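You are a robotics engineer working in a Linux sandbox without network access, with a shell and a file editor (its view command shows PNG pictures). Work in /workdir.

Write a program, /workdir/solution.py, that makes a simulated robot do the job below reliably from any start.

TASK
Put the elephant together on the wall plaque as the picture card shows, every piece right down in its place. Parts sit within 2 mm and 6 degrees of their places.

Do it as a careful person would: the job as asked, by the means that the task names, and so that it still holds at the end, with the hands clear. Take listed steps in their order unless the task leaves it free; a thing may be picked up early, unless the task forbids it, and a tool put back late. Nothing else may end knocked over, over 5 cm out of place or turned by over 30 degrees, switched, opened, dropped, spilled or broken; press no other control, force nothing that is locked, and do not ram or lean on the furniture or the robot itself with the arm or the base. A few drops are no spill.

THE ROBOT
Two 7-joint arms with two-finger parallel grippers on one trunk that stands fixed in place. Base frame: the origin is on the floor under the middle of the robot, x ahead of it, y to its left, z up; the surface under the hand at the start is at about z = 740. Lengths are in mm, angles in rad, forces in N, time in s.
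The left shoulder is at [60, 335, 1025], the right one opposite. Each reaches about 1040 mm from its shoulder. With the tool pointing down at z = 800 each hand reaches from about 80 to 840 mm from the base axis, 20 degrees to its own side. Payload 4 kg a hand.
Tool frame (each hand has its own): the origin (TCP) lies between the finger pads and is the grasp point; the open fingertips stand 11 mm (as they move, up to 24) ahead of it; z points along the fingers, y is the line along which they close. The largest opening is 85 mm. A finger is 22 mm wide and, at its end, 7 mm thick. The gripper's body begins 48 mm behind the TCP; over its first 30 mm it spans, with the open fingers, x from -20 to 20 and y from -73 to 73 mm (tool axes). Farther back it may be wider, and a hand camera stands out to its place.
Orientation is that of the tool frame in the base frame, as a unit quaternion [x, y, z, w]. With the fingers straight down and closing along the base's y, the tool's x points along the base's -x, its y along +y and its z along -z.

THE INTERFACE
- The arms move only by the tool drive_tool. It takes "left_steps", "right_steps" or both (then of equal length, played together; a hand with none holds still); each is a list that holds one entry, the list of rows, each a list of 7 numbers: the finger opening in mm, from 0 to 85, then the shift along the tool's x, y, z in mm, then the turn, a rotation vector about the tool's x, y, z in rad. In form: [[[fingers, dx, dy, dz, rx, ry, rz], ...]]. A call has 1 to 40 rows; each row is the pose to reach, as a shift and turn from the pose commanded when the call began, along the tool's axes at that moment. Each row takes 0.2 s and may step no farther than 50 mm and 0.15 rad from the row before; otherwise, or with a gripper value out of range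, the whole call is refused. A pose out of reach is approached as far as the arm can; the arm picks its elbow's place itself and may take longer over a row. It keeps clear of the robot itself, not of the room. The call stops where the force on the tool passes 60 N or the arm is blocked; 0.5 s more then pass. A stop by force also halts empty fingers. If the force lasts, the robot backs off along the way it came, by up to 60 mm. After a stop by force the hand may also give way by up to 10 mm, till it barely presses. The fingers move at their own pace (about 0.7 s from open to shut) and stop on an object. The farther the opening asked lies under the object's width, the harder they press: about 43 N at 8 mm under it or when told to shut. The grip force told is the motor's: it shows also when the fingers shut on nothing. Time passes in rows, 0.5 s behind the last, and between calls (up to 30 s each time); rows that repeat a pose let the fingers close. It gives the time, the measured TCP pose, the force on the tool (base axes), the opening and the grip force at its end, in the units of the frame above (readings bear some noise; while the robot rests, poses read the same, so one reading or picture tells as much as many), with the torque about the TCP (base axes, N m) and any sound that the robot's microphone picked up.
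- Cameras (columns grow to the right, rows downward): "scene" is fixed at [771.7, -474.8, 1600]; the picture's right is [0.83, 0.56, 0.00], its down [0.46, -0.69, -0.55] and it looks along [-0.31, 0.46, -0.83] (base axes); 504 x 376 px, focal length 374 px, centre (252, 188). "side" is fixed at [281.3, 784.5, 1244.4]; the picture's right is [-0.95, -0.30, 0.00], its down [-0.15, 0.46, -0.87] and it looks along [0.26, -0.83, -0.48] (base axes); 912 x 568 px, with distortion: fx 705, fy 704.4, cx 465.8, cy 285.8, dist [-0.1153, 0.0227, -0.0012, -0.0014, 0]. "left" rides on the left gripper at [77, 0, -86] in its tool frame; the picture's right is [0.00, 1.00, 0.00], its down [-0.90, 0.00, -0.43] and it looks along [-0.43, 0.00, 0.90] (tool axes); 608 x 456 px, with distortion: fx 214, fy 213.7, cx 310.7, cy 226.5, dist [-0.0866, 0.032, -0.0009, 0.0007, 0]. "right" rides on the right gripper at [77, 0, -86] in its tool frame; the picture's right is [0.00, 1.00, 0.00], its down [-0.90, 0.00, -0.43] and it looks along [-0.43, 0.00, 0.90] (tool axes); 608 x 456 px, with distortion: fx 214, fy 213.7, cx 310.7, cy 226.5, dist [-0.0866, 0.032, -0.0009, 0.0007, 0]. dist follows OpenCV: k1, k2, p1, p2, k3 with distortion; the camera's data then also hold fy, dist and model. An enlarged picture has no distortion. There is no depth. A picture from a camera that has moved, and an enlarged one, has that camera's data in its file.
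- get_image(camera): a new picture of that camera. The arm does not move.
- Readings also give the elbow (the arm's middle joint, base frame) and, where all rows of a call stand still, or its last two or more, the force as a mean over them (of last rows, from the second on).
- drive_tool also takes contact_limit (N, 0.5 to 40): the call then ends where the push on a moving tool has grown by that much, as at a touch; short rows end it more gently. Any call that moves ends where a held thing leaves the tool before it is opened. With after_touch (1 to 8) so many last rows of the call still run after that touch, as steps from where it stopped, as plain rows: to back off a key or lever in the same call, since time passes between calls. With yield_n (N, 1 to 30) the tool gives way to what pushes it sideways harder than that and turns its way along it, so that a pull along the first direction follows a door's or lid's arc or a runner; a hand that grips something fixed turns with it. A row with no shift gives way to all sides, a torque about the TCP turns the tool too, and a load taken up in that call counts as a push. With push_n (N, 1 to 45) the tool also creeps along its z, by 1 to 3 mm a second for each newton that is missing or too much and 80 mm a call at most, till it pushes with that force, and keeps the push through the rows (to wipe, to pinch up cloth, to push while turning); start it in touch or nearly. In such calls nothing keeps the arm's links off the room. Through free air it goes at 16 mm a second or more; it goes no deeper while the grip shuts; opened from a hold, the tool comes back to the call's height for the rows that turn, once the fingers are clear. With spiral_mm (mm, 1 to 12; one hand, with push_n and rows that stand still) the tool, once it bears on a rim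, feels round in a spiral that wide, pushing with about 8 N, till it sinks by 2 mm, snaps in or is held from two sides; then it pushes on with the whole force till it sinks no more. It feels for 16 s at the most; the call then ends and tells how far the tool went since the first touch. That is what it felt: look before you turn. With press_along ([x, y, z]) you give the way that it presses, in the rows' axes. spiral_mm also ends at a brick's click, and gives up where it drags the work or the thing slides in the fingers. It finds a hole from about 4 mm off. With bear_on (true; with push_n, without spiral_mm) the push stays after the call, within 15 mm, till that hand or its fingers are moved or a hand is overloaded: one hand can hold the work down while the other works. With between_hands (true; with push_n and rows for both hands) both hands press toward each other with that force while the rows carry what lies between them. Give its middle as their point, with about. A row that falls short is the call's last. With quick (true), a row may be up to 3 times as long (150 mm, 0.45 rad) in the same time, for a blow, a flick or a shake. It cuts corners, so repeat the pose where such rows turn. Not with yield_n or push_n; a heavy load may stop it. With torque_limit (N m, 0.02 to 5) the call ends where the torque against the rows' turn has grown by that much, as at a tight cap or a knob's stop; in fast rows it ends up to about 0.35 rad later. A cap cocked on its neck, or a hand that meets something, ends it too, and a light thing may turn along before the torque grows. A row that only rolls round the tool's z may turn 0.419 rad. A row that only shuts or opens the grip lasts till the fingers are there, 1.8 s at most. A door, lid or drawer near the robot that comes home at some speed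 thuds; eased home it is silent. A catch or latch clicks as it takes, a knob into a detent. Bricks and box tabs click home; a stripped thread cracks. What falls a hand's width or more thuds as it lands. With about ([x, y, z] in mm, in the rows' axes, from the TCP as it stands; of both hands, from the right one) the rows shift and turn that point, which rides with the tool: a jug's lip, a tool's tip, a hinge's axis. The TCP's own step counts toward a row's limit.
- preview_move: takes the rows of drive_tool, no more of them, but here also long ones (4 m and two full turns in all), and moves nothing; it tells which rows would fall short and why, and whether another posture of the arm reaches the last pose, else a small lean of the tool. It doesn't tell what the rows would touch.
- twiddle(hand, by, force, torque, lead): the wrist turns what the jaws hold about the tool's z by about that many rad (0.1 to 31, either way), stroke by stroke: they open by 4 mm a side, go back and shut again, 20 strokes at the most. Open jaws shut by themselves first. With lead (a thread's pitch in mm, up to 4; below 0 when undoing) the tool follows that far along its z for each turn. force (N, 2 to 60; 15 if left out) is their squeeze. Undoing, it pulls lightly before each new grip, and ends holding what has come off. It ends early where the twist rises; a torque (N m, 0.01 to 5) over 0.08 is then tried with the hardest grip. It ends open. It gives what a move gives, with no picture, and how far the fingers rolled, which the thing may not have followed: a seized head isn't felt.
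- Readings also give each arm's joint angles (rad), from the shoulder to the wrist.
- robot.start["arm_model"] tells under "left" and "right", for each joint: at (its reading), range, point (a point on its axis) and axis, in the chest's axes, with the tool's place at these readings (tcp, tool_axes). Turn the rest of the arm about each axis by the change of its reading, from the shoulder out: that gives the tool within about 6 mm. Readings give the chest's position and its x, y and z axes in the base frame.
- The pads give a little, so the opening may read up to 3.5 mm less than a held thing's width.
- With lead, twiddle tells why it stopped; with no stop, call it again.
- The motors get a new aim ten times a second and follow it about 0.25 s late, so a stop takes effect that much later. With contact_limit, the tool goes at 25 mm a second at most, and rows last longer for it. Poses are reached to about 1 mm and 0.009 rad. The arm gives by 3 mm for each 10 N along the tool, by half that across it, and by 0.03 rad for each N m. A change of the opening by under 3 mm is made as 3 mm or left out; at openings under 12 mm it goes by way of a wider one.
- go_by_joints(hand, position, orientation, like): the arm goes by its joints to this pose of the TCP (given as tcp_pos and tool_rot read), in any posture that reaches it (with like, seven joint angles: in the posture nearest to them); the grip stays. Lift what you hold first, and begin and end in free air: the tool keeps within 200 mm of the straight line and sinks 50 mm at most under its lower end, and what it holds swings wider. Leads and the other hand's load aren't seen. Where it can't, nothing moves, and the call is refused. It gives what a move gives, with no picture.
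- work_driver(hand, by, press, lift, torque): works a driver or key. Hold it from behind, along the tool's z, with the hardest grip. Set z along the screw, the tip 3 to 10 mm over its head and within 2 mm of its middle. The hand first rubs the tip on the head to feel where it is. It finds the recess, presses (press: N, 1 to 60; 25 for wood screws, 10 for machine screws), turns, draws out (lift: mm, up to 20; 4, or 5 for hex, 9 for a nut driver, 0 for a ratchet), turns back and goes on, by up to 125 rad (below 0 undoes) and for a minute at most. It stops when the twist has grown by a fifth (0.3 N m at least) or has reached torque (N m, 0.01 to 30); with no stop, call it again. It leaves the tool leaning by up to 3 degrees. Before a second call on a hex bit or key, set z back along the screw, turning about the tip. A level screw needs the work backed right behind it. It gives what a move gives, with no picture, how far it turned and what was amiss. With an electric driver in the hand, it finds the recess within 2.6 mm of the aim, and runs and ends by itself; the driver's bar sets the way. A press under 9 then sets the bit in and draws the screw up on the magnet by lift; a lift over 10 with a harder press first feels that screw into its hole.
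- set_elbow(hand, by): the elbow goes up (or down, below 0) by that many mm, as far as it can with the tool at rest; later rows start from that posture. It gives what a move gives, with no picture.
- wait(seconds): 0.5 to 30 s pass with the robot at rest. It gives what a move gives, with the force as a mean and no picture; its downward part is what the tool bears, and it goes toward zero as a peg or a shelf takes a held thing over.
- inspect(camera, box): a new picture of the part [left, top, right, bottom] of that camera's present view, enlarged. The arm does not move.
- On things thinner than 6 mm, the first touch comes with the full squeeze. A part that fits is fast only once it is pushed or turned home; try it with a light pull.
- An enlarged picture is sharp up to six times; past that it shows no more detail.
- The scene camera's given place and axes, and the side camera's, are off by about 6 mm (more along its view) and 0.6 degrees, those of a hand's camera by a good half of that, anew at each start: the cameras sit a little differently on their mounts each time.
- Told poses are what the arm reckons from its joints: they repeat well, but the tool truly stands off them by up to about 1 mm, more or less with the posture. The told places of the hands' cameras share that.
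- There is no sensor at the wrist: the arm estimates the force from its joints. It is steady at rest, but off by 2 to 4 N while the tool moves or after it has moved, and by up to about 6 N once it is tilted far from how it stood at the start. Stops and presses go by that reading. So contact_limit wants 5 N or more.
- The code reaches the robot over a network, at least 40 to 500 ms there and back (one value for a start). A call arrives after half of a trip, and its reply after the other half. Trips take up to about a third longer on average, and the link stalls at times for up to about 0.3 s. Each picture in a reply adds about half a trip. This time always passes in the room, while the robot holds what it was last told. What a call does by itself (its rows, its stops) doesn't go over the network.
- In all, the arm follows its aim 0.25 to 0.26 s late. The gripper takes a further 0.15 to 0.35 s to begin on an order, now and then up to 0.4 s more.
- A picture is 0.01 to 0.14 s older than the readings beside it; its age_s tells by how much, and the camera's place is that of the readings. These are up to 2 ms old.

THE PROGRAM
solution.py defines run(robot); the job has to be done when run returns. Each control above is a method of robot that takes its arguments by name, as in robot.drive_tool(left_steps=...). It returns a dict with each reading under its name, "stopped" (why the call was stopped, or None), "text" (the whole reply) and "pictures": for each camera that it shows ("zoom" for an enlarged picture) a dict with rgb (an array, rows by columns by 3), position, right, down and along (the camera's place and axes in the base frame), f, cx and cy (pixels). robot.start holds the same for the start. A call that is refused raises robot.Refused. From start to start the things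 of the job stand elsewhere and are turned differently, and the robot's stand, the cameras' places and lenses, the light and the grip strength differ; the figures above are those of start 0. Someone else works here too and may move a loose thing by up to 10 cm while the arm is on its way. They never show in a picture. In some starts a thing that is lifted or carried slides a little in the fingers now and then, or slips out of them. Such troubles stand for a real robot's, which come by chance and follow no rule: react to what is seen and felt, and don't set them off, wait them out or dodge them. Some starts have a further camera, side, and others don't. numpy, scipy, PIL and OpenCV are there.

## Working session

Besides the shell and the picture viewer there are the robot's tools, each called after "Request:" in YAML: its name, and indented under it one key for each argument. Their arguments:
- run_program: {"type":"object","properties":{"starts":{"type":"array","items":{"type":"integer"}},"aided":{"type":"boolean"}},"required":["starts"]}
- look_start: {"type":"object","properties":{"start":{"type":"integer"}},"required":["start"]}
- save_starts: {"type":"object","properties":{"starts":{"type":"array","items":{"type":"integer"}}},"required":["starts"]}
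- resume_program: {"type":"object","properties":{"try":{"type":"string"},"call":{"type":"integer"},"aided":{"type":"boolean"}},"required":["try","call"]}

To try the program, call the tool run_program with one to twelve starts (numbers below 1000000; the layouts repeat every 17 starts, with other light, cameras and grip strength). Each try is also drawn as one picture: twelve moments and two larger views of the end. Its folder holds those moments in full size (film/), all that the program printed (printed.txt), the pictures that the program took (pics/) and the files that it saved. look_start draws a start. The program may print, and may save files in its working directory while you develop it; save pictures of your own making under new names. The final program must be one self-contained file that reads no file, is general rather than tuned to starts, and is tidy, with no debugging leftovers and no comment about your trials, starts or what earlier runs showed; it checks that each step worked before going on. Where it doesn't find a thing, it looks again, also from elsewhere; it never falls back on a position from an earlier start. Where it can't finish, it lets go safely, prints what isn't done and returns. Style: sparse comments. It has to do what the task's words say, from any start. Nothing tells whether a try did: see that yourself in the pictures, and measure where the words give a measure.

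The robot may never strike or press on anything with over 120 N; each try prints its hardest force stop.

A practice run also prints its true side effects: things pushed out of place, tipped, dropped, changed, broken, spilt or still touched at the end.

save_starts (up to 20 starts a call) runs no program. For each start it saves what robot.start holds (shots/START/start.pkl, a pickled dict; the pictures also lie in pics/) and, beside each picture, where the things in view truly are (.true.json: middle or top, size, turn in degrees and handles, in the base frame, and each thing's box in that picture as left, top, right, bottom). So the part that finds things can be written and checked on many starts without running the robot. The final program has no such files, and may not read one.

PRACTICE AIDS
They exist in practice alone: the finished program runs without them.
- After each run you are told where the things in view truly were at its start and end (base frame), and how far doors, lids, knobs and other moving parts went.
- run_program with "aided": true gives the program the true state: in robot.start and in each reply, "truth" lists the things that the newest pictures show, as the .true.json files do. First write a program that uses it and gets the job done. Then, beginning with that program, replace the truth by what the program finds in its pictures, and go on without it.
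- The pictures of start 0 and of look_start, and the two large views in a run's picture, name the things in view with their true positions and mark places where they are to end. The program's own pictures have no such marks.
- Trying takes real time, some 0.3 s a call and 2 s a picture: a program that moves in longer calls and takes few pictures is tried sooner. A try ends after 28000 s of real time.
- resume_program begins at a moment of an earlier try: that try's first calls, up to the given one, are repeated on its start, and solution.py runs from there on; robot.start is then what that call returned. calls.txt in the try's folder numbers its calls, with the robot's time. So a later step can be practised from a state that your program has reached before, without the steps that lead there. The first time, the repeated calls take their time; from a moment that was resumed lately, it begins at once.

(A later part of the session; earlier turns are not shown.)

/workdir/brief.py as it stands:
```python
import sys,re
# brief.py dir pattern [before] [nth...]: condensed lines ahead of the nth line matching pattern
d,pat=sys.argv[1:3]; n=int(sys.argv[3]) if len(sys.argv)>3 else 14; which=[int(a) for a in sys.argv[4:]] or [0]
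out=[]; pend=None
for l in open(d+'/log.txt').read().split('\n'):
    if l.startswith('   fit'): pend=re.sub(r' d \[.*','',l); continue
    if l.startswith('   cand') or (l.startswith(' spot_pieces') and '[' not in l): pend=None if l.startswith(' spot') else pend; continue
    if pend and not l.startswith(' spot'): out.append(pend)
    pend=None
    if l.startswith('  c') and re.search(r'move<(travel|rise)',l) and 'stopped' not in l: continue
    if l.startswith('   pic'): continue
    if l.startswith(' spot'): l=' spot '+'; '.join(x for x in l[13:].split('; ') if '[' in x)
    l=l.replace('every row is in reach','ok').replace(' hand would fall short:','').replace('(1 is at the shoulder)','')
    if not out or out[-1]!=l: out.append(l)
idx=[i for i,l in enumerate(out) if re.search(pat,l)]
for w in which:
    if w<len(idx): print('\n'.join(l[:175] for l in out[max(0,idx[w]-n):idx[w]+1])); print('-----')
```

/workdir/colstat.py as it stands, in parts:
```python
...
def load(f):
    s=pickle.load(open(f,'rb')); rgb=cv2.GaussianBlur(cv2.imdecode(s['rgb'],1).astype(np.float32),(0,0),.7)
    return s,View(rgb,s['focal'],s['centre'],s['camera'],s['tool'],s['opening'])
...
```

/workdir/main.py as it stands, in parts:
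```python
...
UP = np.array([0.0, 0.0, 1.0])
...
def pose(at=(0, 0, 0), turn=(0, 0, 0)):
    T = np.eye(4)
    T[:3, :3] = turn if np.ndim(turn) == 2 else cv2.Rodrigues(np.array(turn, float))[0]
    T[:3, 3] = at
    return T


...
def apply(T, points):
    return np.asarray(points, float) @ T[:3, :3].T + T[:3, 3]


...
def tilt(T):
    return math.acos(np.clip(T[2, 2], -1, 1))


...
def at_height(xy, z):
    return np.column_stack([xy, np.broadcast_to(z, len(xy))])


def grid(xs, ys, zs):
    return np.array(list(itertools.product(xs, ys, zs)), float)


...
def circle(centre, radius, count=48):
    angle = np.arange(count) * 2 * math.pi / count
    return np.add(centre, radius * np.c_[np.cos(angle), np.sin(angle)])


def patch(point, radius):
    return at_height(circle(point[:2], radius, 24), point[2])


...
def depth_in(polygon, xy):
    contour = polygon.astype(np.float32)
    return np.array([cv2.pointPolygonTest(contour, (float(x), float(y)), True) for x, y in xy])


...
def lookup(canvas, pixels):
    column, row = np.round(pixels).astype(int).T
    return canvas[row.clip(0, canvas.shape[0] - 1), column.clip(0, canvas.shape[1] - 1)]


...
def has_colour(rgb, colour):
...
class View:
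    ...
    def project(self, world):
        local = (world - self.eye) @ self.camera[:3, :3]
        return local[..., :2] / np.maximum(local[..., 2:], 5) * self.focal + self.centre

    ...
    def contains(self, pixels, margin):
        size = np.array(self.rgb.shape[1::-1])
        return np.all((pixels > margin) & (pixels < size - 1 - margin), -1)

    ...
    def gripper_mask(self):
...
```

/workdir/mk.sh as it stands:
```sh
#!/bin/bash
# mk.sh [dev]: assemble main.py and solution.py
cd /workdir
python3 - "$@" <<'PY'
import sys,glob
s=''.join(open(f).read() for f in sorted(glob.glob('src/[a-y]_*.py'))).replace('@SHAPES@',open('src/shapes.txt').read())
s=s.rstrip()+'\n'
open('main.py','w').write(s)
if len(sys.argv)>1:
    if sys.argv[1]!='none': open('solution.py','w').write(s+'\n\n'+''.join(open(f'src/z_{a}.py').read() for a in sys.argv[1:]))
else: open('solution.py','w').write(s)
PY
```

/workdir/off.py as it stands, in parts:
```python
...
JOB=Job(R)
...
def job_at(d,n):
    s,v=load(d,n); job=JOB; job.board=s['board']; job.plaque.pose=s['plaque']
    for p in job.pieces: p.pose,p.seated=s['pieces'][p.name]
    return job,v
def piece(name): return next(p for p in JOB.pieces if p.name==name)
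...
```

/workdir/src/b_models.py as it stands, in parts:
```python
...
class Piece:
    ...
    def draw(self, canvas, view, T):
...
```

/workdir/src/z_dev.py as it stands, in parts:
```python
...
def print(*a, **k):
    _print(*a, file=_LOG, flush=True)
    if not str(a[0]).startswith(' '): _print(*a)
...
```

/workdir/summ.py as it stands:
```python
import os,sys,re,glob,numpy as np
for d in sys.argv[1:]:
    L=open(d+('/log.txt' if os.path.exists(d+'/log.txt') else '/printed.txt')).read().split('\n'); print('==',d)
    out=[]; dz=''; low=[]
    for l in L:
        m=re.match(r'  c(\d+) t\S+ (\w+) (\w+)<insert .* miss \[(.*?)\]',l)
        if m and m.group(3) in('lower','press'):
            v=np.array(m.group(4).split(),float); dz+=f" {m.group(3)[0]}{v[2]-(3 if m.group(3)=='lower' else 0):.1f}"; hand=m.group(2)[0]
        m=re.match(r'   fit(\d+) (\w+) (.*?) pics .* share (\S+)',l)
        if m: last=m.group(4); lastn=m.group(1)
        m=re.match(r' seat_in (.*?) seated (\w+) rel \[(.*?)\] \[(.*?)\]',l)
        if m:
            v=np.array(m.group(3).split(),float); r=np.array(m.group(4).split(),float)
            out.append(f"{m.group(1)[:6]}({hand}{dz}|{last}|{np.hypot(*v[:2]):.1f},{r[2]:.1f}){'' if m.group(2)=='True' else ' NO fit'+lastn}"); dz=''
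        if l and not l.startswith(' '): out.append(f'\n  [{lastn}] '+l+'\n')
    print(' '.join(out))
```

```bash
cd /workdir && python3 summ.py runs/025_* | grep -v -E '^(left|right)_|uncramped' | cut -c1-900; grep -h centre_up runs/025_*/log.txt | grep -v '^  c'; python3 brief.py runs/025_start36 'not right down' 22 0 1
```

```text
== runs/025_start33

 
  [6] left_tcp_pos: [507.6, 193.5, 1031.1]
 
  [6] left_tool_rot: [0.001, 1.0, -0.001, -0.001]
 
  [6] left_ft_force: [0.7, 0.0, 0.4]
 
  [6] left_mean force: [0.65, 0.08, 
 
 
  [10] left_tcp_pos: [380.0, 439.4, 1009.8]
 
  [10] left_tool_rot: [-0.48, 0.877, 0.0, 0.0]
 
  [10] left_ft_force: [0.6, 0.9, 2.3]
 
  [10] left_mean force: [0.74, 0.88, 2.17
 tail(l l-2.3 l0.4|0.82|0.5,0.2) trunk(r l-3.7 l0.2|0.92|0.5,0.1) 
  [206] head: it slipped out of the fingers; looking again
 head(l l-3.7 l0.5|0.94|0.6,-0.0) body(l l-1.8 l0.5|0.96|0.3,0.1) front (l l-2.6 l0.2|0.99|0.1,0.1) hind l(r l-2.8 l0.7|0.97|0.6,-0.0) ear(l l-3.3 l0.3|0.84|0.5,-0.0) 
  [525] saddle cloth: it does not sit in the fingers as it should; looking again
 saddle(l l-2.0 l0.0|0.99|0.2,0.3) mirror(r l-3.4 l-0.1|0.65|0.4,0.3) tail(r|0.96|0.4,-0.4) trunk(r|0.91|0.5,0.1) front (r|0.97|0.2,0.1) hind l(r|0.99|0.5,-0.3) ear(r|0.64|0.7,-0.5) mirror(r|0.88|0.6,0.3) 
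  [751] The elephant is together.
 
  [751] calls 369 pics 123 cpu 80.435276629

== runs/025_start36

 
  [6] left_tcp_pos: [483.4, 249.8, 1060.6]
 
  [6] left_tool_rot: [-0.003, 1.0, -0.003, -0.001]
 
  [6] left_ft_force: [-3.2, 1.6, -2.3]
 
  [6] left_mean force: [-3.24, 1.
 
 
  [10] left_tcp_pos: [380.3, 440.6, 1010.7]
 
  [10] left_tool_rot: [-0.477, 0.879, 0.002, 0.001]
 
  [10] left_ft_force: [-0.6, 0.9, -2.9]
 
  [10] left_mean force: [-0.55, 0.
 tail(l l-2.5 l0.3|0.81|0.4,-0.0) trunk(l l-3.4 l0.6|0.92|0.4,0.1) head(l l-3.5 l0.2|0.90|0.4,-0.2) body(l l-3.1 l0.5|0.93|0.3,-0.1) front (l l-3.3 l0.5|0.81|0.5,-0.1) 
  [231] hind leg: it is not where it was; looking again
 hind l(r l-3.3 l0.1|0.93|0.4,-0.3) ear(l l-2.9 l0.3|0.84|0.3,-0.2) saddle(r l-2.9 l-3.8 l-0.1|0.10|0.1,-0.3) NO fit375 saddle(r|0.22|0.4,-0.3) NO fit385 saddle(r|0.39|0.4,-0.3) NO fit395 
  [395] saddle cloth: it is not right down in its place; looking again
 
  [432] The saddle cloth cannot be found.
 tail(r|1.00|0.8,-0.2) trunk(r|0.83|0.4,1.6) body(r|0.42|0.3,-0.1) NO fit457 body(r|0.44|0.3,-0.1) NO fit469 body(r|0.44|0.3,-0.1) NO fit479 body(r|0.46|0.3,-0.1) NO fit489 
  [489] body: it is not right down in its place
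 front (r|0.42|0.5,-0.1) NO fit497 front (r|0.61|0.6,0.1) hind l(r|0.56|0.4,-0.3) NO fit517 hind l(r|0.67|0.3,-0.2) ear(r|0.74|0.4,-0.2) 
  [782] The body cannot be found.
 tail(r|0.90|0.8,-0.3) trunk(r|0.95|0.3,0.8) front (r|0.41|0.6,0.1) NO fit802 front (r|0.58|0.6,0.1) NO fit814 front (r|0.68|0.6,0.5) hind l(r|0.55|0.3,-0.2) NO fit832 hind l(r|0.57|0.3,-0.2) NO fit844 hind l(r|0.62|0.6,-0.4) ear(r|0.73|0.4,-0.1) 
  [1120] The body cannot be found.
 tail(r|0.89|0.8,-0.4) trunk(r|0.77|0.3,1.0) front (r|0.42|0.6,0.5) NO fit1149 front (r|0.64|0.6,0.5) NO fit1161 front (r|0.55|0.6,0.5) NO fit1171 front (r|0.50|0.6,0.5) NO fit1181 
  [1181] front leg: it is not right down in its place
 hind l(r|0.34|0.6,-0.4) NO fit1189 hind l(r|0.37|0.6,-0.4) NO fit1201 hind l(r|0.37|0.6,-0.4) NO fit1211 hind l(r|0.61|0.4,-0.4) ear(r|0.74|0.4,-0.5) 
  [1229] Not in place: body, front leg, saddle cloth, mirror boss
 
  [1229] calls 470 pics 181 cpu 139.52286256

== runs/025_start37

 
  [6] left_tcp_pos: [486.7, 241.0, 1024.6]
 
  [6] left_tool_rot: [0.001, 1.0, -0.001, -0.001]
 
  [6] left_ft_force: [0.4, -0.2, -1.5]
 
  [6] left_mean force: [0.47, -0.0
 
 
  [10] left_tcp_pos: [379.7, 440.2, 1009.9]
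 
  [10] left_tool_rot: [-0.478, 0.878, -0.001, 0.002]
 
  [10] left_ft_force: [0.9, -1.4, -0.9]
 
  [10] left_mean force: [1.03, -1
 tail(l l-3.3 l0.3|0.86|0.4,-0.2) trunk(r l-2.5 l0.4|0.91|0.5,0.3) head(r l-3.1 l0.0|0.93|0.3,0.2) body(l l-3.7 l0.5|0.99|0.2,-0.0) front (l l-3.2 l0.4|0.97|0.2,-0.1) hind l(r l-3.8 l0.3|0.96|0.5,-0.0) ear(l l-3.6 l0.4|0.95|0.4,-0.1) saddle(r l-2.1 l-0.5|0.85|0.4,-0.1) mirror(r l-2.0 l0.0|1.00|0.4,-0.1) tail(r|0.99|0.5,-0.6) trunk(r|0.94|0.4,0.0) front (r|0.99|0.3,-0.1) hind l(r|0.96|0.5,-0.1) ear(r|0.73|0.5,-0.2) mirror(r|1.00|0.4,-0.1) 
  [417] The elephant is together.
 
  [417] calls 298 pics 103 cpu 38.137140957

== runs/025_start38

 
  [6] left_tcp_pos: [486.4, 241.3, 1070.3]
 
  [6] left_tool_rot: [0.002, 1.0, -0.003, 0.0]
 
  [6] left_ft_force: [0.9, -0.9, 0.2]
 
  [6] left_mean force: [0.91, -0.89, 0
 
 
  [10] left_tcp_pos: [379.1, 440.3, 1011.4]
 
  [10] left_tool_rot: [-0.48, 0.877, 0.002, 0.002]
 
  [10] left_ft_force: [0.1, -0.8, -0.8]
 
  [10] left_mean force: [0.08, -0.
 tail(l l-3.8 l0.4|0.84|0.4,-0.0) trunk(l l-3.8 l0.6|0.89|0.5,0.1) 
  [186] head: it slipped out of the fingers; looking again
 head(l l-3.3 l0.5|0.89|0.2,-0.1) body(l l-3.5 l0.6|1.00|0.2,0.2) front (l l-3.2 l0.2|0.90|0.3,0.2) hind l(r l-2.9 l0.5|0.85|0.3,0.4) ear(l l-3.2 l0.0|0.88|0.8,-0.1) saddle(r l-2.2 l-0.2|0.87|0.3,-0.1) 
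  [440] mirror boss: it slipped out of the fingers; looking again
 
  [555] mirror boss: it does not sit in the fingers as it should; looking again
 mirror(r l-3.1 l0.0|0.97|0.5,-0.1) tail(r|0.97|0.5,-0.6) trunk(r|0.91|0.6,-0.2) front (r|0.83|0.3,0.1) hind l(r|0.70|0.6,0.2) ear(r|0.58|1.2,-0.0) mirror(r|1.00|0.5,-0.1) 
  [813] The elephant is together.
 
  [813] calls 388 pics 121 cpu 55.248169695

 centre_up ear [-0.49  0.67 -0.31] [-0.19  0.35 -0.3 ] [1.4, -0.6, 4.4]
 centre_up saddle cloth [-0.62  0.07  0.04] [-0.39 -0.01  0.02] [2.2, 0.2, 5.5]
 centre_up mirror boss [ 0.47 -0.49  0.14] [-0.28  0.84  0.34] [-1.1, -0.6, -0.6]
 centre_up ear [-0.13  0.38 -0.3 ] [-0.13  0.38 -0.3 ] [-2.1, -0.4, 1.2]
 centre_up saddle cloth [-0.25 -0.17  0.06] [-0.25 -0.17  0.06] [-1.6, -0.4, 5.4]
 centre_up ear [-0.18  0.49 -0.34] [-0.08  0.29 -0.44] [0.4, 0.1, 2.5]
 centre_up saddle cloth [-0.31  0.05  0.45] [-0.31  0.05  0.45] [-2.2, -0.2, 6.5]
 centre_up mirror boss [-0.02  0.27  0.03] [-0.02  0.27  0.03] [-1.4, 0.2, 7.1]
 centre_up ear [-0.66  0.25  0.07] [-0.74  0.25 -0.03] [1.1, -0.5, 3.8]
 centre_up saddle cloth [-0.29 -0.05  0.28] [-0.29 -0.05  0.28] [-4.5, -1.7, 3.2]
 centre_up mirror boss [-0.57 -0.34 -0.04] [-0.6  -0.4   0.06] [-2.4, -0.7, 3.9]
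   preview ok
   fit356 resting_pose saddle cloth pics [93, 94] share 0.99 -> [ 529.8 -145.   748.1] yaw -90.0 tilt 0.0
  c288 t612.5 right move<take n4  at [ 530.4 -144.5  793.1] miss [0.1 0.5 0.1] [ 0.   0.1 -0.1] w0.4 j567 [0.7 0.9 2.2] o74/73.9 F[-1.7, 0.5, 1.8]
  c289 t614.9 right lower<take n7 [7.0] at [ 530.1 -144.7  770.5] miss [-0.2  0.3 -0.5] [ 0.   0.1 -0.2] w0.4 j567 [0.8 0.9 2.2] o74/73.9 F[-0.9, 1.0, 2.3]
  c290 t617.2 right set_fingers<take n5  at [ 530.5 -144.7  771.1] miss [0.2 0.2 0.2] [ 0.   0.1 -0. ] w0.4 j567 [0.8 0.9 2.2] o43/51.5 F[-1.0, 1.0, 2.4]
   fit357 see_grip saddle cloth pics [95] share 0.81 -> [ 529.3 -144.2  790.9] yaw -89.6 tilt 3.5
   fit359 track_plaque plaque pics [96] share 0.79 -> [589.7  90.4 759.9] yaw -90.0 tilt 0.2
   fit360 see_grip saddle cloth pics [97] share 0.81 -> [610.4  64.9 792.6] yaw -90.2 tilt 0.5
  c296 t626.5 right lower<insert n3 [10.0] at [609.5  64.8 809.2] miss [ 0.1 -0.3 -0.8] [0.  0.1 0.1] w0.7 j567 [0.7 1.3 2.2] o43/51.5 F[-0.5, 0.7, 1.0]
  c297 t628.2 right move<insert n4  at [609.8  65.  810.4] miss [ 0.4 -0.1  0.4] [ 0.2 -0.1  0.1] w0.7 j567 [0.7 1.3 2.2] o43/51.5 F[-0.5, 0.5, 0.3]
   fit362 track_plaque plaque pics [98] share 0.78 -> [589.8  90.4 760.1] yaw -90.0 tilt 0.2
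   fit363 see_grip saddle cloth pics [99] share 0.80 -> [610.4  64.9 785.6] yaw -90.2 tilt 0.2
  c300 t631.9 right lower<insert n6 [7.0] at [610.   65.5 795.7] miss [0.5 0.4 2.9] [ 0.1 -0.   0.1] w0.7 j567 [0.7 1.3 2.2] o43/51.5 F[-1.6, -0.4, 5.4]
 centre_up saddle cloth [-0.25 -0.17  0.06] [-0.25 -0.17  0.06] [-1.6, -0.4, 5.4]
  c301 t633.6 right set_fingers<let_go n3  at [610.   65.5 792.5] miss [ 0.   0.  -3.2] [ 0. -0. -0.] w0.7 j567 [0.7 1.2 2.2] o58/58.1 F[-0.7, 0.5, 0.8]
   fit365 track_plaque plaque pics [100] share 0.97 -> [589.9  90.5 760. ] yaw -89.9 tilt 0.2
   fit375 resting_pose saddle cloth pics [100, 101] share 0.10 -> [610.4  65.4 771.8] yaw -90.1 tilt 0.0
 seat_in saddle cloth seated False rel [ 0.01  0.09 -0.43] [ 0.1  -0.14 -0.3 ] cpu 0.5
   fit385 resting_pose saddle cloth pics [101, 102] share 0.22 -> [610.7  65.7 770.9] yaw -90.3 tilt 0.0
 seat_in saddle cloth seated False rel [0.29 0.22 0.13] [ 0.23 -0.11 -0.28] cpu 0.4
   fit395 resting_pose saddle cloth pics [102, 103] share 0.39 -> [610.5  66.  771.5] yaw -90.1 tilt 0.0
 seat_in saddle cloth seated False rel [ 0.43 -0.09 -0.39] [ 0.02 -0.01 -0.27] cpu 0.4
saddle cloth: it is not right down in its place; looking again
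-----
   fit385 resting_pose saddle cloth pics [101, 102] share 0.22 -> [610.7  65.7 770.9] yaw -90.3 tilt 0.0
 seat_in saddle cloth seated False rel [0.29 0.22 0.13] [ 0.23 -0.11 -0.28] cpu 0.4
   fit395 resting_pose saddle cloth pics [102, 103] share 0.39 -> [610.5  66.  771.5] yaw -90.1 tilt 0.0
 seat_in saddle cloth seated False rel [ 0.43 -0.09 -0.39] [ 0.02 -0.01 -0.27] cpu 0.4
saddle cloth: it is not right down in its place; looking again
 spot mirror boss: [ 556.1 -234.6  748.6] yaw -30.3 tilt 6.5 cpu 1.7
The saddle cloth cannot be found.
   fit434 track_plaque plaque pics [119] share 0.97 -> [589.5  90.7 759.6] yaw -90.0 tilt 0.1
   fit436 track_plaque plaque pics [120] share 0.99 -> [589.9  90.4 759.5] yaw -90.0 tilt 0.1
   fit441 seat_in tail pics [120, 121] share 1.00 -> [592.1   1.1 753.8] yaw -90.2 tilt 0.2
 seat_in tail seated True rel [ 0.01 -0.77 -0.  ] [ 0.07 -0.15 -0.23] cpu 0.1
   fit449 resting_pose trunk pics [120, 121] share 0.83 -> [611.9 185.7 754. ] yaw -88.3 tilt 0.0
 seat_in trunk seated True rel [ 0.26 -0.31  0.  ] [ 0.07 -0.15  1.56] cpu 0.4
   fit457 resting_pose body pics [120, 121] share 0.42 -> [604.5  67.2 754. ] yaw -90.1 tilt 0.0
 seat_in body seated False rel [ 0.24 -0.2   0.  ] [ 0.08 -0.09 -0.12] cpu 0.4
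   fit459 track_plaque plaque pics [122] share 0.98 -> [589.6  90.2 759.5] yaw -90.0 tilt 0.1
   fit469 resting_pose body pics [122, 123] share 0.44 -> [604.6  67.5 754.1] yaw -90.1 tilt 0.0
 seat_in body seated False rel [ 0.24 -0.2   0.  ] [ 0.08 -0.09 -0.12] cpu 0.4
   fit479 resting_pose body pics [123, 124] share 0.44 -> [604.8  67.2 754.6] yaw -90.0 tilt 0.0
 seat_in body seated False rel [ 0.24 -0.2   0.  ] [ 0.08 -0.09 -0.12] cpu 0.3
   fit489 resting_pose body pics [124, 125] share 0.46 -> [604.8  67.3 754.7] yaw -90.1 tilt 0.0
 seat_in body seated False rel [ 0.24 -0.2   0.  ] [ 0.08 -0.09 -0.12] cpu 0.4
body: it is not right down in its place
-----
```

```bash
cd /workdir && python3 -c "
import cv2,numpy as np
d='runs/025_start36/'
ims=[cv2.imread(d+f'fit{n}.jpg') for n in (375,395,1171)]
cv2.imwrite('v/e.png',np.vstack(ims))"; cat off.py; cat colstat.py | head -40
```

```text
import sys,pickle,time,re,glob
exec(open('main.py').read())
np.set_printoptions(suppress=True,precision=1,linewidth=200)
class R: start=pickle.load(open('shots/12/start.pkl','rb'))
JOB=Job(R)
def load(d,n):
    s=pickle.load(open(f'{d}/view{int(n):03d}.pkl','rb')); rgb=cv2.GaussianBlur(cv2.imdecode(s['rgb'],1).astype(np.float32),(0,0),.7)
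    return s,View(rgb,s['focal'],s['centre'],s['camera'],s['tool'],s['opening'])
def job_at(d,n):
    s,v=load(d,n); job=JOB; job.board=s['board']; job.plaque.pose=s['plaque']
    for p in job.pieces: p.pose,p.seated=s['pieces'][p.name]
    return job,v
def piece(name): return next(p for p in JOB.pieces if p.name==name)
def fmt(T): return f"{T[:3,3]} y{math.degrees(math.atan2(T[1,0],T[0,0])):.0f} t{math.degrees(tilt(T)):.0f}"
def overlay(thing,T,sight,text=''):
    view=sight.view; im=view.rgb.clip(0,255).astype(np.uint8).copy()
    at,normals,found,scale=match_edges(thing,T,sight,1.0)
    px=view.project(apply(T,at)); e=((px-found)*normals).sum(1)
    for q,x in zip(px,e):
        col=(255,0,0) if np.isnan(x) else (0,255,0) if abs(x)<3*math.hypot(.3,.12*scale) else (0,0,255)
        cv2.circle(im,(int(q[0]*8),int(q[1]*8)),8,col,-1,cv2.LINE_AA,3)
    cv2.putText(im,text,(4,16),0,.55,(255,255,255),2); return cv2.resize(im,(608,456))[...,::-1]
def sheet(tiles,c=3):
    tiles=list(tiles)
    while len(tiles)%c: tiles.append(tiles[0]*0)
    cv2.imwrite('/workdir/v/ov.png',np.vstack([np.hstack(tiles[i:i+c]) for i in range(0,len(tiles),c)]))
import sys,glob,pickle
exec(open('main.py').read())
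P=elephant(); S={k:[] for k in ('orange','orange wall','red','red wall','yellow','yellow wall','green','green wall','teal','pocket','board','table')}
def load(f):
    s=pickle.load(open(f,'rb')); rgb=cv2.GaussianBlur(cv2.imdecode(s['rgb'],1).astype(np.float32),(0,0),.7)
    return s,View(rgb,s['focal'],s['centre'],s['camera'],s['tool'],s['opening'])
rng=np.random.default_rng(0)
for d in sys.argv[1:]:
  for f in sorted(glob.glob(d+'/view*.pkl'))[9:]:
    s,v=load(f)
    if s['board'] is None: continue
    poses={p.name:(s['tool']@s['grip'] if s['held']==p.name else s['pieces'][p.name][0]) for p in P}
    if any(T is None for T in poses.values()): continue
    g=v.gripper_mask(); sil={}
    for p in P:
        m=v.blank(); p.draw(m,v,poses[p.name]); sil[p.name]=m
    def take(k,m):
        px=v.rgb[m>0]
        if len(px)>20: S[k].append(px[rng.integers(0,len(px),20)])
    allp=np.max(list(sil.values()),0)
    for p in P:
        T=poses[p.name]; sc=v.scale(T[:3,3])
        if sc<2.3 or not (s['pieces'][p.name][1] or s['held']==p.name): continue
        top=v.blank(); fill(top,v.project(apply(T,at_height(p.outline,p.height))))
        hide=g.copy()
        for o in P:
            if o is not p and poses[o.name][2,3]>T[2,3]-1: hide|=sil[o.name]
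        wall=(1-grow(1-sil[p.name],sc*1.2))&(1-grow(top,sc*1.2))&(1-grow(hide,sc*2))
        if s['held']==p.name or p.base: take(p.colour+' wall',wall)
        for k,m in p.paint: fill(top,v.project(apply(T,at_height(m,p.height))),0)
        for m in p.pegs: fill(top,v.project(apply(T,at_height(m,p.height))),0); fill(top,v.project(apply(T,at_height(m,p.height+9))),0)
        take(p.colour,(1-grow(1-top,sc*(0.8 if p.round else 2.5)))&(1-grow(hide,sc*2)))
    free=1-grow(allp|g,8); pl=s['plaque']
    m=v.blank(); fill(m,v.project(apply(pl,at_height(np.array([(-60,-65),(-30,-65),(-30,-20),(-60,-20)]),0)))); take('teal',m&free)
    m=v.blank(); fill(m,v.project(apply(pl,at_height(circle((23,16),20),-6)))); take('pocket',m&free)
    for x in(-1,1):
        m=v.blank(); fill(m,v.project(apply(s['board'],at_height(np.array([(150*x,-90),(320*x,-90),(320*x,190),(150*x,190)]),-12)))); take('board',m&free)
    m=v.blank(); fill(m,v.project(apply(s['board'],at_height(np.array([(-300,-130),(300,-130),(300,-200),(-300,-200)]),-20)))); take('table',m&free)
S={k:np.vstack(v) for k,v in S.items() if v}; pickle.dump(S,open('colstat.pkl','wb'))
COL={'orange':(255,120,0),'orange wall':(150,70,0),'red':(255,0,60),'red wall':(130,0,60),'yellow':(220,200,0),'yellow wall':(140,130,0),'green':(0,220,0),'green wall':(0,110,0),'teal':(0,150,200),'pocket':(200,0,220),'board':(120,120,120),'table':(0,0,255)}
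```

View /workdir/v/e.png

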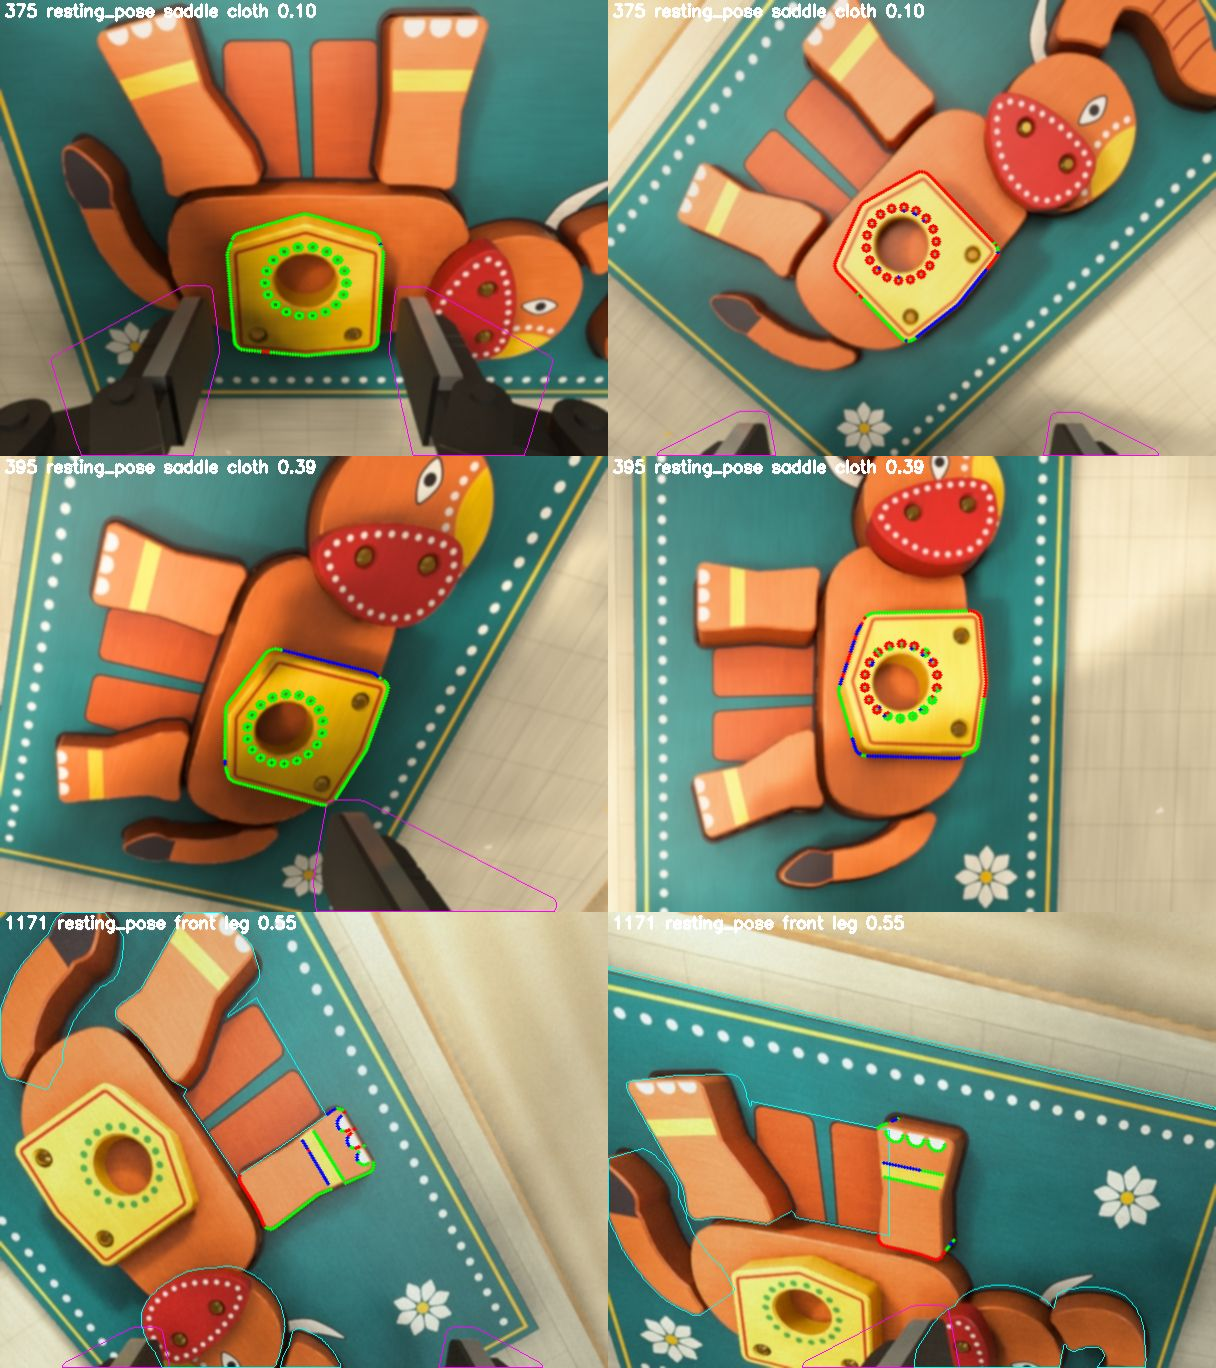

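```bash
cd /workdir && sed -n 40,80p colstat.py; ./mk.sh none; cat > t20.py <<'E'
exec(open('off.py').read())
d='runs/025_start36'
for n in (100,101,102,103,120,121):
    job,v=job_at(d,n); p=piece('saddle cloth'); T=job.plaque.pose@p.home
    out=[]
    for name,pts in (('saddle cloth',[(-18,10),(18,10),(0,17),(-19,-10),(19,-10)]),('body',[(-35,0),(38,0)]),('front leg',[(0,10)])):
        p=piece(name); T=job.plaque.pose@p.home
        px=v.project(apply(T,at_height(np.array(pts,float),p.height))); rgb=lookup(v.rgb,px); lg=np.log(rgb+8)
        out+=[f"{r.round().astype(int)} {l[0]-l[1]:.2f},{l[1]-l[2]:.2f}" for r,l in zip(rgb,lg)]
    print(n,*out,sep=' | ')
E
python3 t20.py
```

```text
COL={'orange':(255,120,0),'orange wall':(150,70,0),'red':(255,0,60),'red wall':(130,0,60),'yellow':(220,200,0),'yellow wall':(140,130,0),'green':(0,220,0),'green wall':(0,110,0),'teal':(0,150,200),'pocket':(200,0,220),'board':(120,120,120),'table':(0,0,255)}
ims=[]
for lo,hi in((0,70),(70,215),(215,256)):
    im=np.full((620,620,3),255,np.uint8)
    for t in np.arange(-1,2.1,.25):
        c=(0,0,0) if t==0 else (215,215,215); q=int(200+t*200); cv2.line(im,(q,0),(q,619),c); q=int(470-t*200); cv2.line(im,(0,q),(619,q),c)
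    for k,px in S.items():
        px=px[(px.max(1)>=lo)&(px.max(1)<hi)][:4000]; l=np.log(px+8); a,b=l[:,0]-l[:,1],l[:,1]-l[:,2]
        im[(470-b*200).astype(int).clip(0,619),(200+a*200).astype(int).clip(0,619)]=COL[k]
    cv2.putText(im,f'{lo}-{hi}',(5,20),0,.6,(0,0,0)); ims.append(im)
cv2.imwrite('v/col.png',np.hstack(ims)[...,::-1])
for k,px in S.items(): print(k,len(px),{c:round(float(has_colour(px,c).mean()),3) for c in('orange','red','yellow','green','teal')})
100 | [223 167   1] 0.28,2.97 | [94 68 10] 0.29,1.47 | [161 118   6] 0.30,2.21 | [241 202  57] 0.17,1.18 | [162 119   3] 0.29,2.44 | [201  91  34] 0.75,0.86 | [103  46  17] 0.71,0.76 | [243 149  85] 0.47,0.52
101 | [239 227 120] 0.05,0.61 | [239 221 104] 0.08,0.72 | [239 229 124] 0.04,0.58 | [239 231 137] 0.03,0.50 | [239 230 133] 0.04,0.52 | [236 135  81] 0.54,0.47 | [234 132  76] 0.55,0.51 | [239 169 117] 0.33,0.35
102 | [234 176   1] 0.28,3.06 | [135  97   9] 0.31,1.85 | [173 129   5] 0.28,2.35 | [249 195  31] 0.24,1.66 | [141 101   7] 0.31,1.96 | [140  64  29] 0.72,0.68 | [91 42 17] 0.69,0.68 | [255 163  98] 0.43,0.48
103 | [250 234 108] 0.06,0.74 | [240 187  23] 0.24,1.85 | [250 237 115] 0.05,0.69 | [250 240 125] 0.04,0.62 | [250 212  63] 0.16,1.12 | [246 128  61] 0.62,0.69 | [206 101  46] 0.68,0.70 | [250 162  98] 0.42,0.47
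120 | [254 226  70] 0.11,1.09 | [232 185   8] 0.22,2.51 | [252 215  52] 0.15,1.31 | [254 240  95] 0.06,0.88 | [231 184  11] 0.22,2.33 | [235 120  52] 0.64,0.76 | [166  84  37] 0.64,0.72 | [254 171 106] 0.38,0.45
121 | [231 223  96] 0.03,0.80 | [233 208  65] 0.11,1.09 | [233 222  91] 0.05,0.85 | [232 227 101] 0.02,0.77 | [233 217  81] 0.07,0.93 | [219 114  52] 0.62,0.71 | [207 108  48] 0.62,0.73 | [233 162 104] 0.35,0.42
```

```bash
cd /workdir && time python3 colstat.py runs/023_* runs/024_* runs/025_start3[378] runs/025_start36 && cat > col2.py <<'E'
import pickle,numpy as np,cv2
S=pickle.load(open('colstat.pkl','rb'))
COL={'orange':(255,120,0),'orange wall':(150,70,0),'red':(255,0,60),'red wall':(130,0,60),'yellow':(200,200,0),'yellow wall':(140,130,0),'green':(0,220,0),'green wall':(0,110,0),'teal':(0,150,200),'pocket':(200,0,220),'board':(120,120,120),'table':(0,0,255)}
ims=[]
for lo,hi in((70,160),(160,215),(215,256)):
    im=np.full((620,620,3),255,np.uint8)
    for t in np.arange(-1,2.1,.1):
        c=(0,0,0) if abs(t)<.01 else (150,150,150) if abs(t*2-round(t*2))<.01 else (230,230,230); q=int(200+t*400); cv2.line(im,(q,0),(q,619),c); q=int(540-t*400); cv2.line(im,(0,q),(619,q),c)
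    for k in ['board','table','pocket','teal','green wall','green','orange wall','red wall','yellow wall','orange','red','yellow']:
        px=S[k]; px=px[(px.max(1)>=lo)&(px.max(1)<hi)]; l=np.log(px+8); a,b=l[:,0]-l[:,1],l[:,1]-l[:,2]
        im[(540-b*400).astype(int).clip(0,619),(200+a*400).astype(int).clip(0,619)]=COL[k]
    cv2.putText(im,f'{lo}-{hi}',(5,20),0,.6,(0,0,0)); ims.append(im)
cv2.imwrite('v/col.png',np.hstack(ims)[...,::-1])
E
python3 col2.py
```

```text
Still running in the background as job /tmp/bash_jobs.1000/4350b3daaf41 (pid 8313).
```

View /workdir/v/col.png

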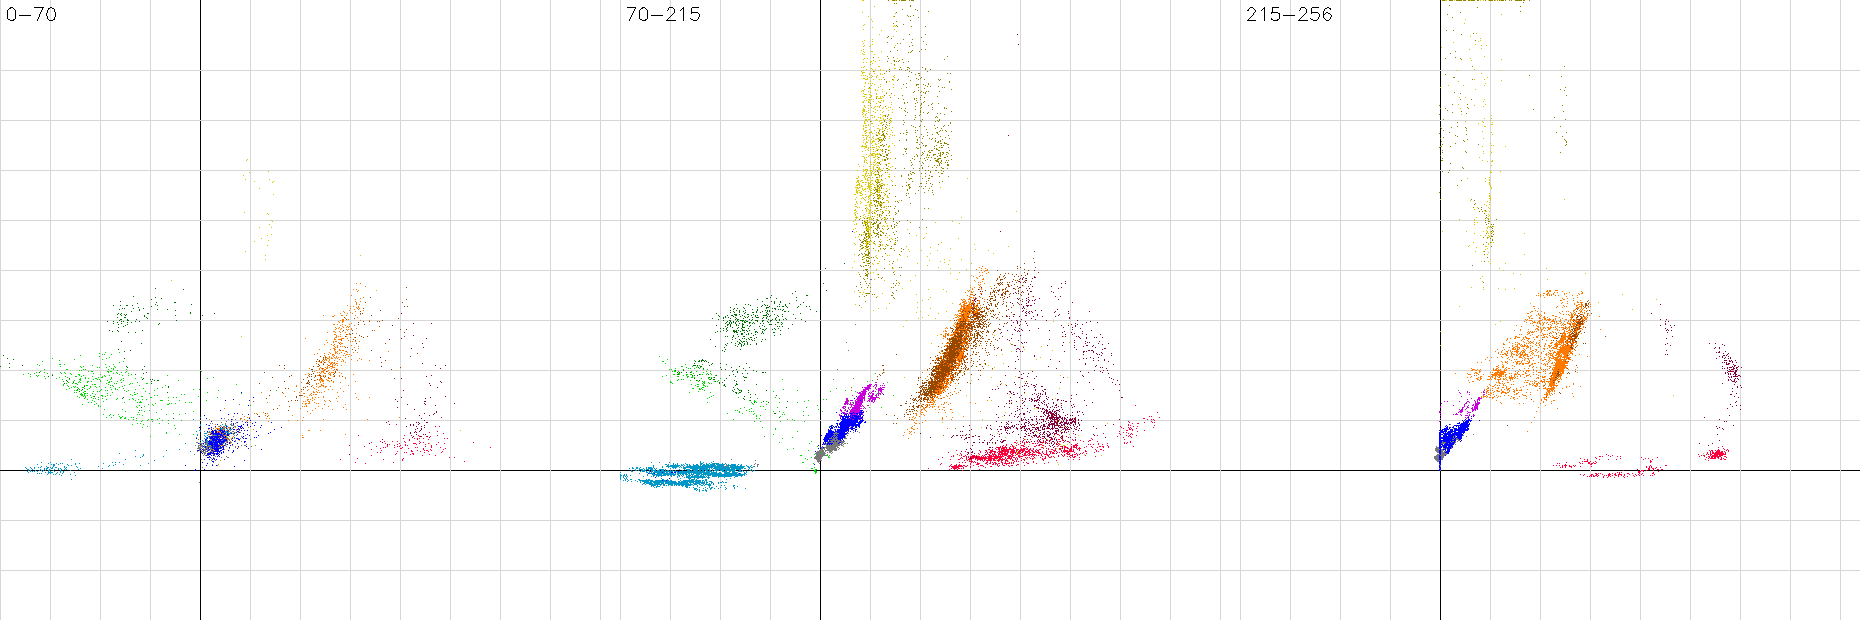

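```bash
cat /tmp/bash_jobs.1000/4350b3daaf41/stdout /tmp/bash_jobs.1000/4350b3daaf41/stderr; nproc; free -g | head -2
```

```text
orange 47020 {'orange': 0.992, 'red': 0.002, 'yellow': 0.0, 'green': 0.0, 'teal': 0.0}
orange wall 12080 {'orange': 0.995, 'red': 0.007, 'yellow': 0.0, 'green': 0.0, 'teal': 0.0}
red 5700 {'orange': 1.0, 'red': 1.0, 'yellow': 0.0, 'green': 0.0, 'teal': 0.0}
red wall 4240 {'orange': 1.0, 'red': 0.963, 'yellow': 0.0, 'green': 0.0, 'teal': 0.0}
yellow 4120 {'orange': 0.086, 'red': 0.04, 'yellow': 0.892, 'green': 0.0, 'teal': 0.0}
yellow wall 2760 {'orange': 0.049, 'red': 0.001, 'yellow': 0.933, 'green': 0.0, 'teal': 0.0}
green 1400 {'orange': 0.006, 'red': 0.0, 'yellow': 0.0, 'green': 0.816, 'teal': 0.025}
green wall 1500 {'orange': 0.0, 'red': 0.0, 'yellow': 0.03, 'green': 0.951, 'teal': 0.0}
teal 21260 {'orange': 0.0, 'red': 0.0, 'yellow': 0.0, 'green': 0.0, 'teal': 0.982}
pocket 8020 {'orange': 0.0, 'red': 0.0, 'yellow': 0.0, 'green': 0.0, 'teal': 0.0}
board 41320 {'orange': 0.001, 'red': 0.0, 'yellow': 0.0, 'green': 0.0, 'teal': 0.0}
table 20100 {'orange': 0.0, 'red': 0.0, 'yellow': 0.0, 'green': 0.0, 'teal': 0.001}

real	13m43.199s
user	13m35.291s
sys	0m1.286s
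2
               total        used        free      shared  buff/cache   available
Mem:               3           0           2           0           0           3
```

View /workdir/v/col.png

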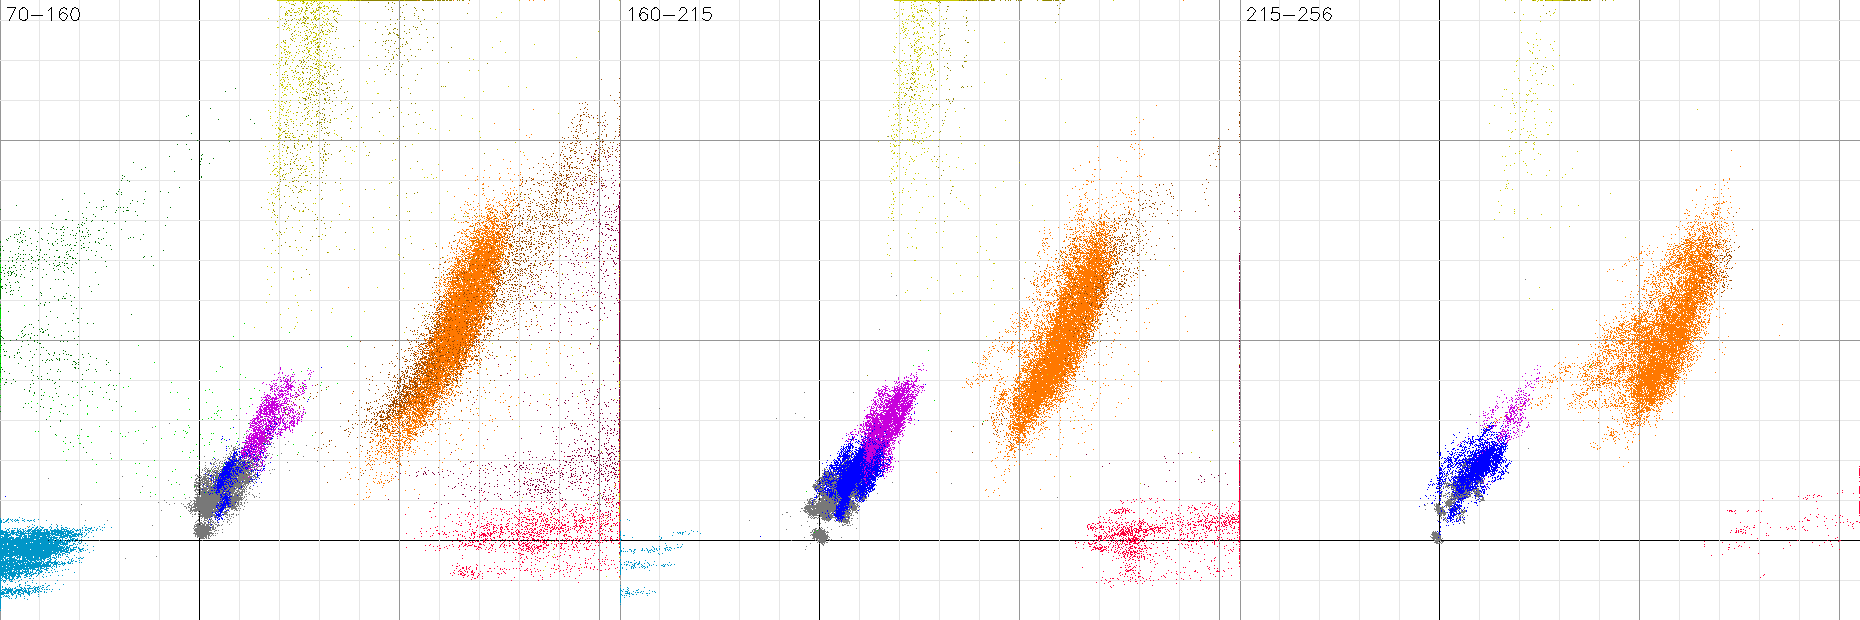

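```bash
cd /workdir && cat > col3.py <<'E'
exec(open('off.py').read())
P=JOB.pieces; IN={}
for p in P:
    g=grid(np.arange(-55,56,3.),np.arange(-40,41,3.),[p.height]); keep=depth_in(p.outline,g[:,:2])>(0.9 if p.round else 5.5 if p.colour in('yellow','red') else 3)
    for k,m in p.paint: keep&=depth_in(m,g[:,:2])<(-0.9 if p.round else -2.2)
    for m in p.pegs: keep&=depth_in(m,g[:,:2])<-9
    if p.round: g=patch(UP*p.height,8.6); keep=np.ones(len(g),bool)
    IN[p.name]=g[keep]
rows=[]
for d in sys.argv[1:]:
  for f in sorted(glob.glob(d+'/view*.pkl'))[9:]:
    n=int(f[-7:-4]); s,v=load(d,n)
    if s['board'] is None: continue
    gm=v.gripper_mask(); top=v.rgb[...,0].max()
    poses={p.name:(s['tool']@s['grip'] if s['held']==p.name else s['pieces'][p.name][0]) for p in P}
    if d.endswith('025_start36') and n>99: poses.update({p.name:s['plaque']@p.home for p in P[:8]})
    for p in P:
        T=poses[p.name]
        if T is None or tilt(T)>.2: continue
        m=gm.copy()
        for o in P:
            if o is not p and poses[o.name] is not None and poses[o.name][2,3]>T[2,3]+3 and np.linalg.norm(poses[o.name][:2,3]-T[:2,3])<120: o.draw(m,v,poses[o.name])
        px=v.project(apply(T,IN[p.name])); px=px[v.contains(px,3)&(lookup(m,px)==0)]
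        if len(px)<6: continue
        rgb=lookup(v.rgb,px); rgb=rgb[np.argsort(rgb[:,2]/(rgb[:,0]+1))]
        rows.append((d,n,p.name,p.colour,top,np.median(rgb[len(rgb)//2:],0),has_colour(rgb,p.colour).mean()))
pickle.dump(rows,open('tops.pkl','wb'))
E
timeout 560 python3 col3.py runs/023_* runs/024_* runs/025_* runs/010_* 2>&1 | tail -3; ls -la tops.pkl
```

```text
-rw-r--r-- 1 agent agent 824990 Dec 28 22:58 tops.pkl
```

```bash
cd /workdir && cat > col4.py <<'E'
import pickle,numpy as np,cv2,collections
np.set_printoptions(suppress=True,precision=2)
rows=pickle.load(open('tops.pkl','rb')); print(len(rows))
S=pickle.load(open('colstat.pkl','rb'))
im=np.full((700,900,3),255,np.uint8)
def xy(a,b): return int(350+a*500),int(620-b*500)
for t in np.arange(-1,2.1,.1):
    c=(0,0,0) if abs(t)<.01 else (150,150,150) if abs(t*2-round(t*2))<.01 else (230,230,230); x,y=xy(t,t); cv2.line(im,(x,0),(x,699),c); cv2.line(im,(0,y),(899,y),c)
for k,c in (('board',(150,150,150)),('table',(120,120,255)),('pocket',(220,120,220)),('teal',(0,150,200))):
    px=S[k]; px=px[px.max(1)>60]; l=np.log(px+8); a,b=l[:,0]-l[:,1],l[:,1]-l[:,2]; im[(620-b*500).astype(int).clip(0,699),(350+a*500).astype(int).clip(0,899)]=c
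COL={'orange':(255,120,0),'red':(255,0,60),'yellow':(170,170,0),'green':(0,200,0)}
bad=collections.defaultdict(list)
for d,n,name,col,top,rgb,share in rows:
    l=np.log(rgb+8); a,b=l[0]-l[1],l[1]-l[2]
    cv2.circle(im,xy(a,b),3 if rgb[0]>.93*top else 1,COL[col],1)
    if share<.75 and (a>.15 or b>.35 or a<-.12) and rgb.max()>120: bad[d,col].append((n,name[:5],int(top),rgb.round().astype(int).tolist(),round(float(a),2),round(float(b),2)))
cv2.imwrite('v/col.png',im[...,::-1])
for k,v in bad.items(): print(k,len(v),v[:2])
E
python3 col4.py | cut -c1-190
```

```text
9831
('runs/023_start17', 'green') 1 [(26, 'mirro', 254, [74, 132, 82], -0.54, 0.44)]
('runs/023_start19', 'yellow') 1 [(83, 'saddl', 196, [128, 106, 52], 0.18, 0.64)]
('runs/023_start21', 'green') 1 [(100, 'mirro', 254, [72, 130, 82], -0.54, 0.42)]
('runs/023_start22', 'green') 1 [(131, 'mirro', 254, [73, 128, 79], -0.52, 0.45)]
('runs/023_start25', 'orange') 2 [(20, 'hind ', 252, [203, 101, 48], 0.66, 0.68), (52, 'tail', 254, [120, 73, 44], 0.46, 0.43)]
('runs/023_start25', 'green') 1 [(89, 'mirro', 251, [74, 134, 94], -0.56, 0.33)]
('runs/023_start26', 'green') 1 [(42, 'mirro', 254, [103, 125, 98], -0.18, 0.23)]
('runs/023_start27', 'green') 1 [(88, 'mirro', 254, [61, 121, 90], -0.63, 0.28)]
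('runs/024_start30', 'orange') 1 [(53, 'tail', 254, [128, 72, 42], 0.53, 0.48)]
('runs/024_start31', 'yellow') 1 [(84, 'saddl', 204, [144, 112, 57], 0.24, 0.61)]
('runs/024_start35', 'orange') 1 [(37, 'trunk', 254, [254, 192, 133], 0.27, 0.35)]
('runs/025_start33', 'orange') 2 [(106, 'hind ', 209, [164, 92, 55], 0.54, 0.46), (107, 'hind ', 218, [202, 118, 71], 0.51, 0.46)]
('runs/025_start36', 'orange') 16 [(64, 'front', 254, [255, 195, 135], 0.26, 0.35), (90, 'front', 254, [250, 193, 134], 0.25, 0.34)]
('runs/025_start36', 'yellow') 30 [(101, 'saddl', 254, [239, 230, 130], 0.04, 0.54), (103, 'saddl', 254, [250, 237, 115], 0.05, 0.69)]
('runs/025_start36', 'green') 3 [(111, 'mirro', 240, [110, 147, 105], -0.27, 0.32), (138, 'mirro', 237, [106, 144, 101], -0.29, 0.33)]
('runs/025_start38', 'green') 1 [(110, 'mirro', 236, [75, 124, 89], -0.46, 0.31)]
('runs/010_start0', 'orange') 5 [(142, 'front', 254, [255, 205, 140], 0.21, 0.36), (150, 'head', 254, [255, 199, 134], 0.24, 0.38)]
('runs/010_start0', 'green') 1 [(154, 'mirro', 254, [88, 186, 119], -0.71, 0.43)]
('runs/010_start1', 'orange') 1 [(54, 'hind ', 233, [193, 120, 84], 0.45, 0.33)]
('runs/010_start1', 'green') 1 [(66, 'mirro', 254, [99, 140, 95], -0.33, 0.37)]
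('runs/010_start4', 'green') 1 [(102, 'mirro', 241, [105, 128, 97], -0.18, 0.25)]
('runs/010_start5', 'orange') 3 [(107, 'body', 254, [153, 97, 72], 0.43, 0.27), (107, 'front', 254, [251, 197, 144], 0.24, 0.29)]
```

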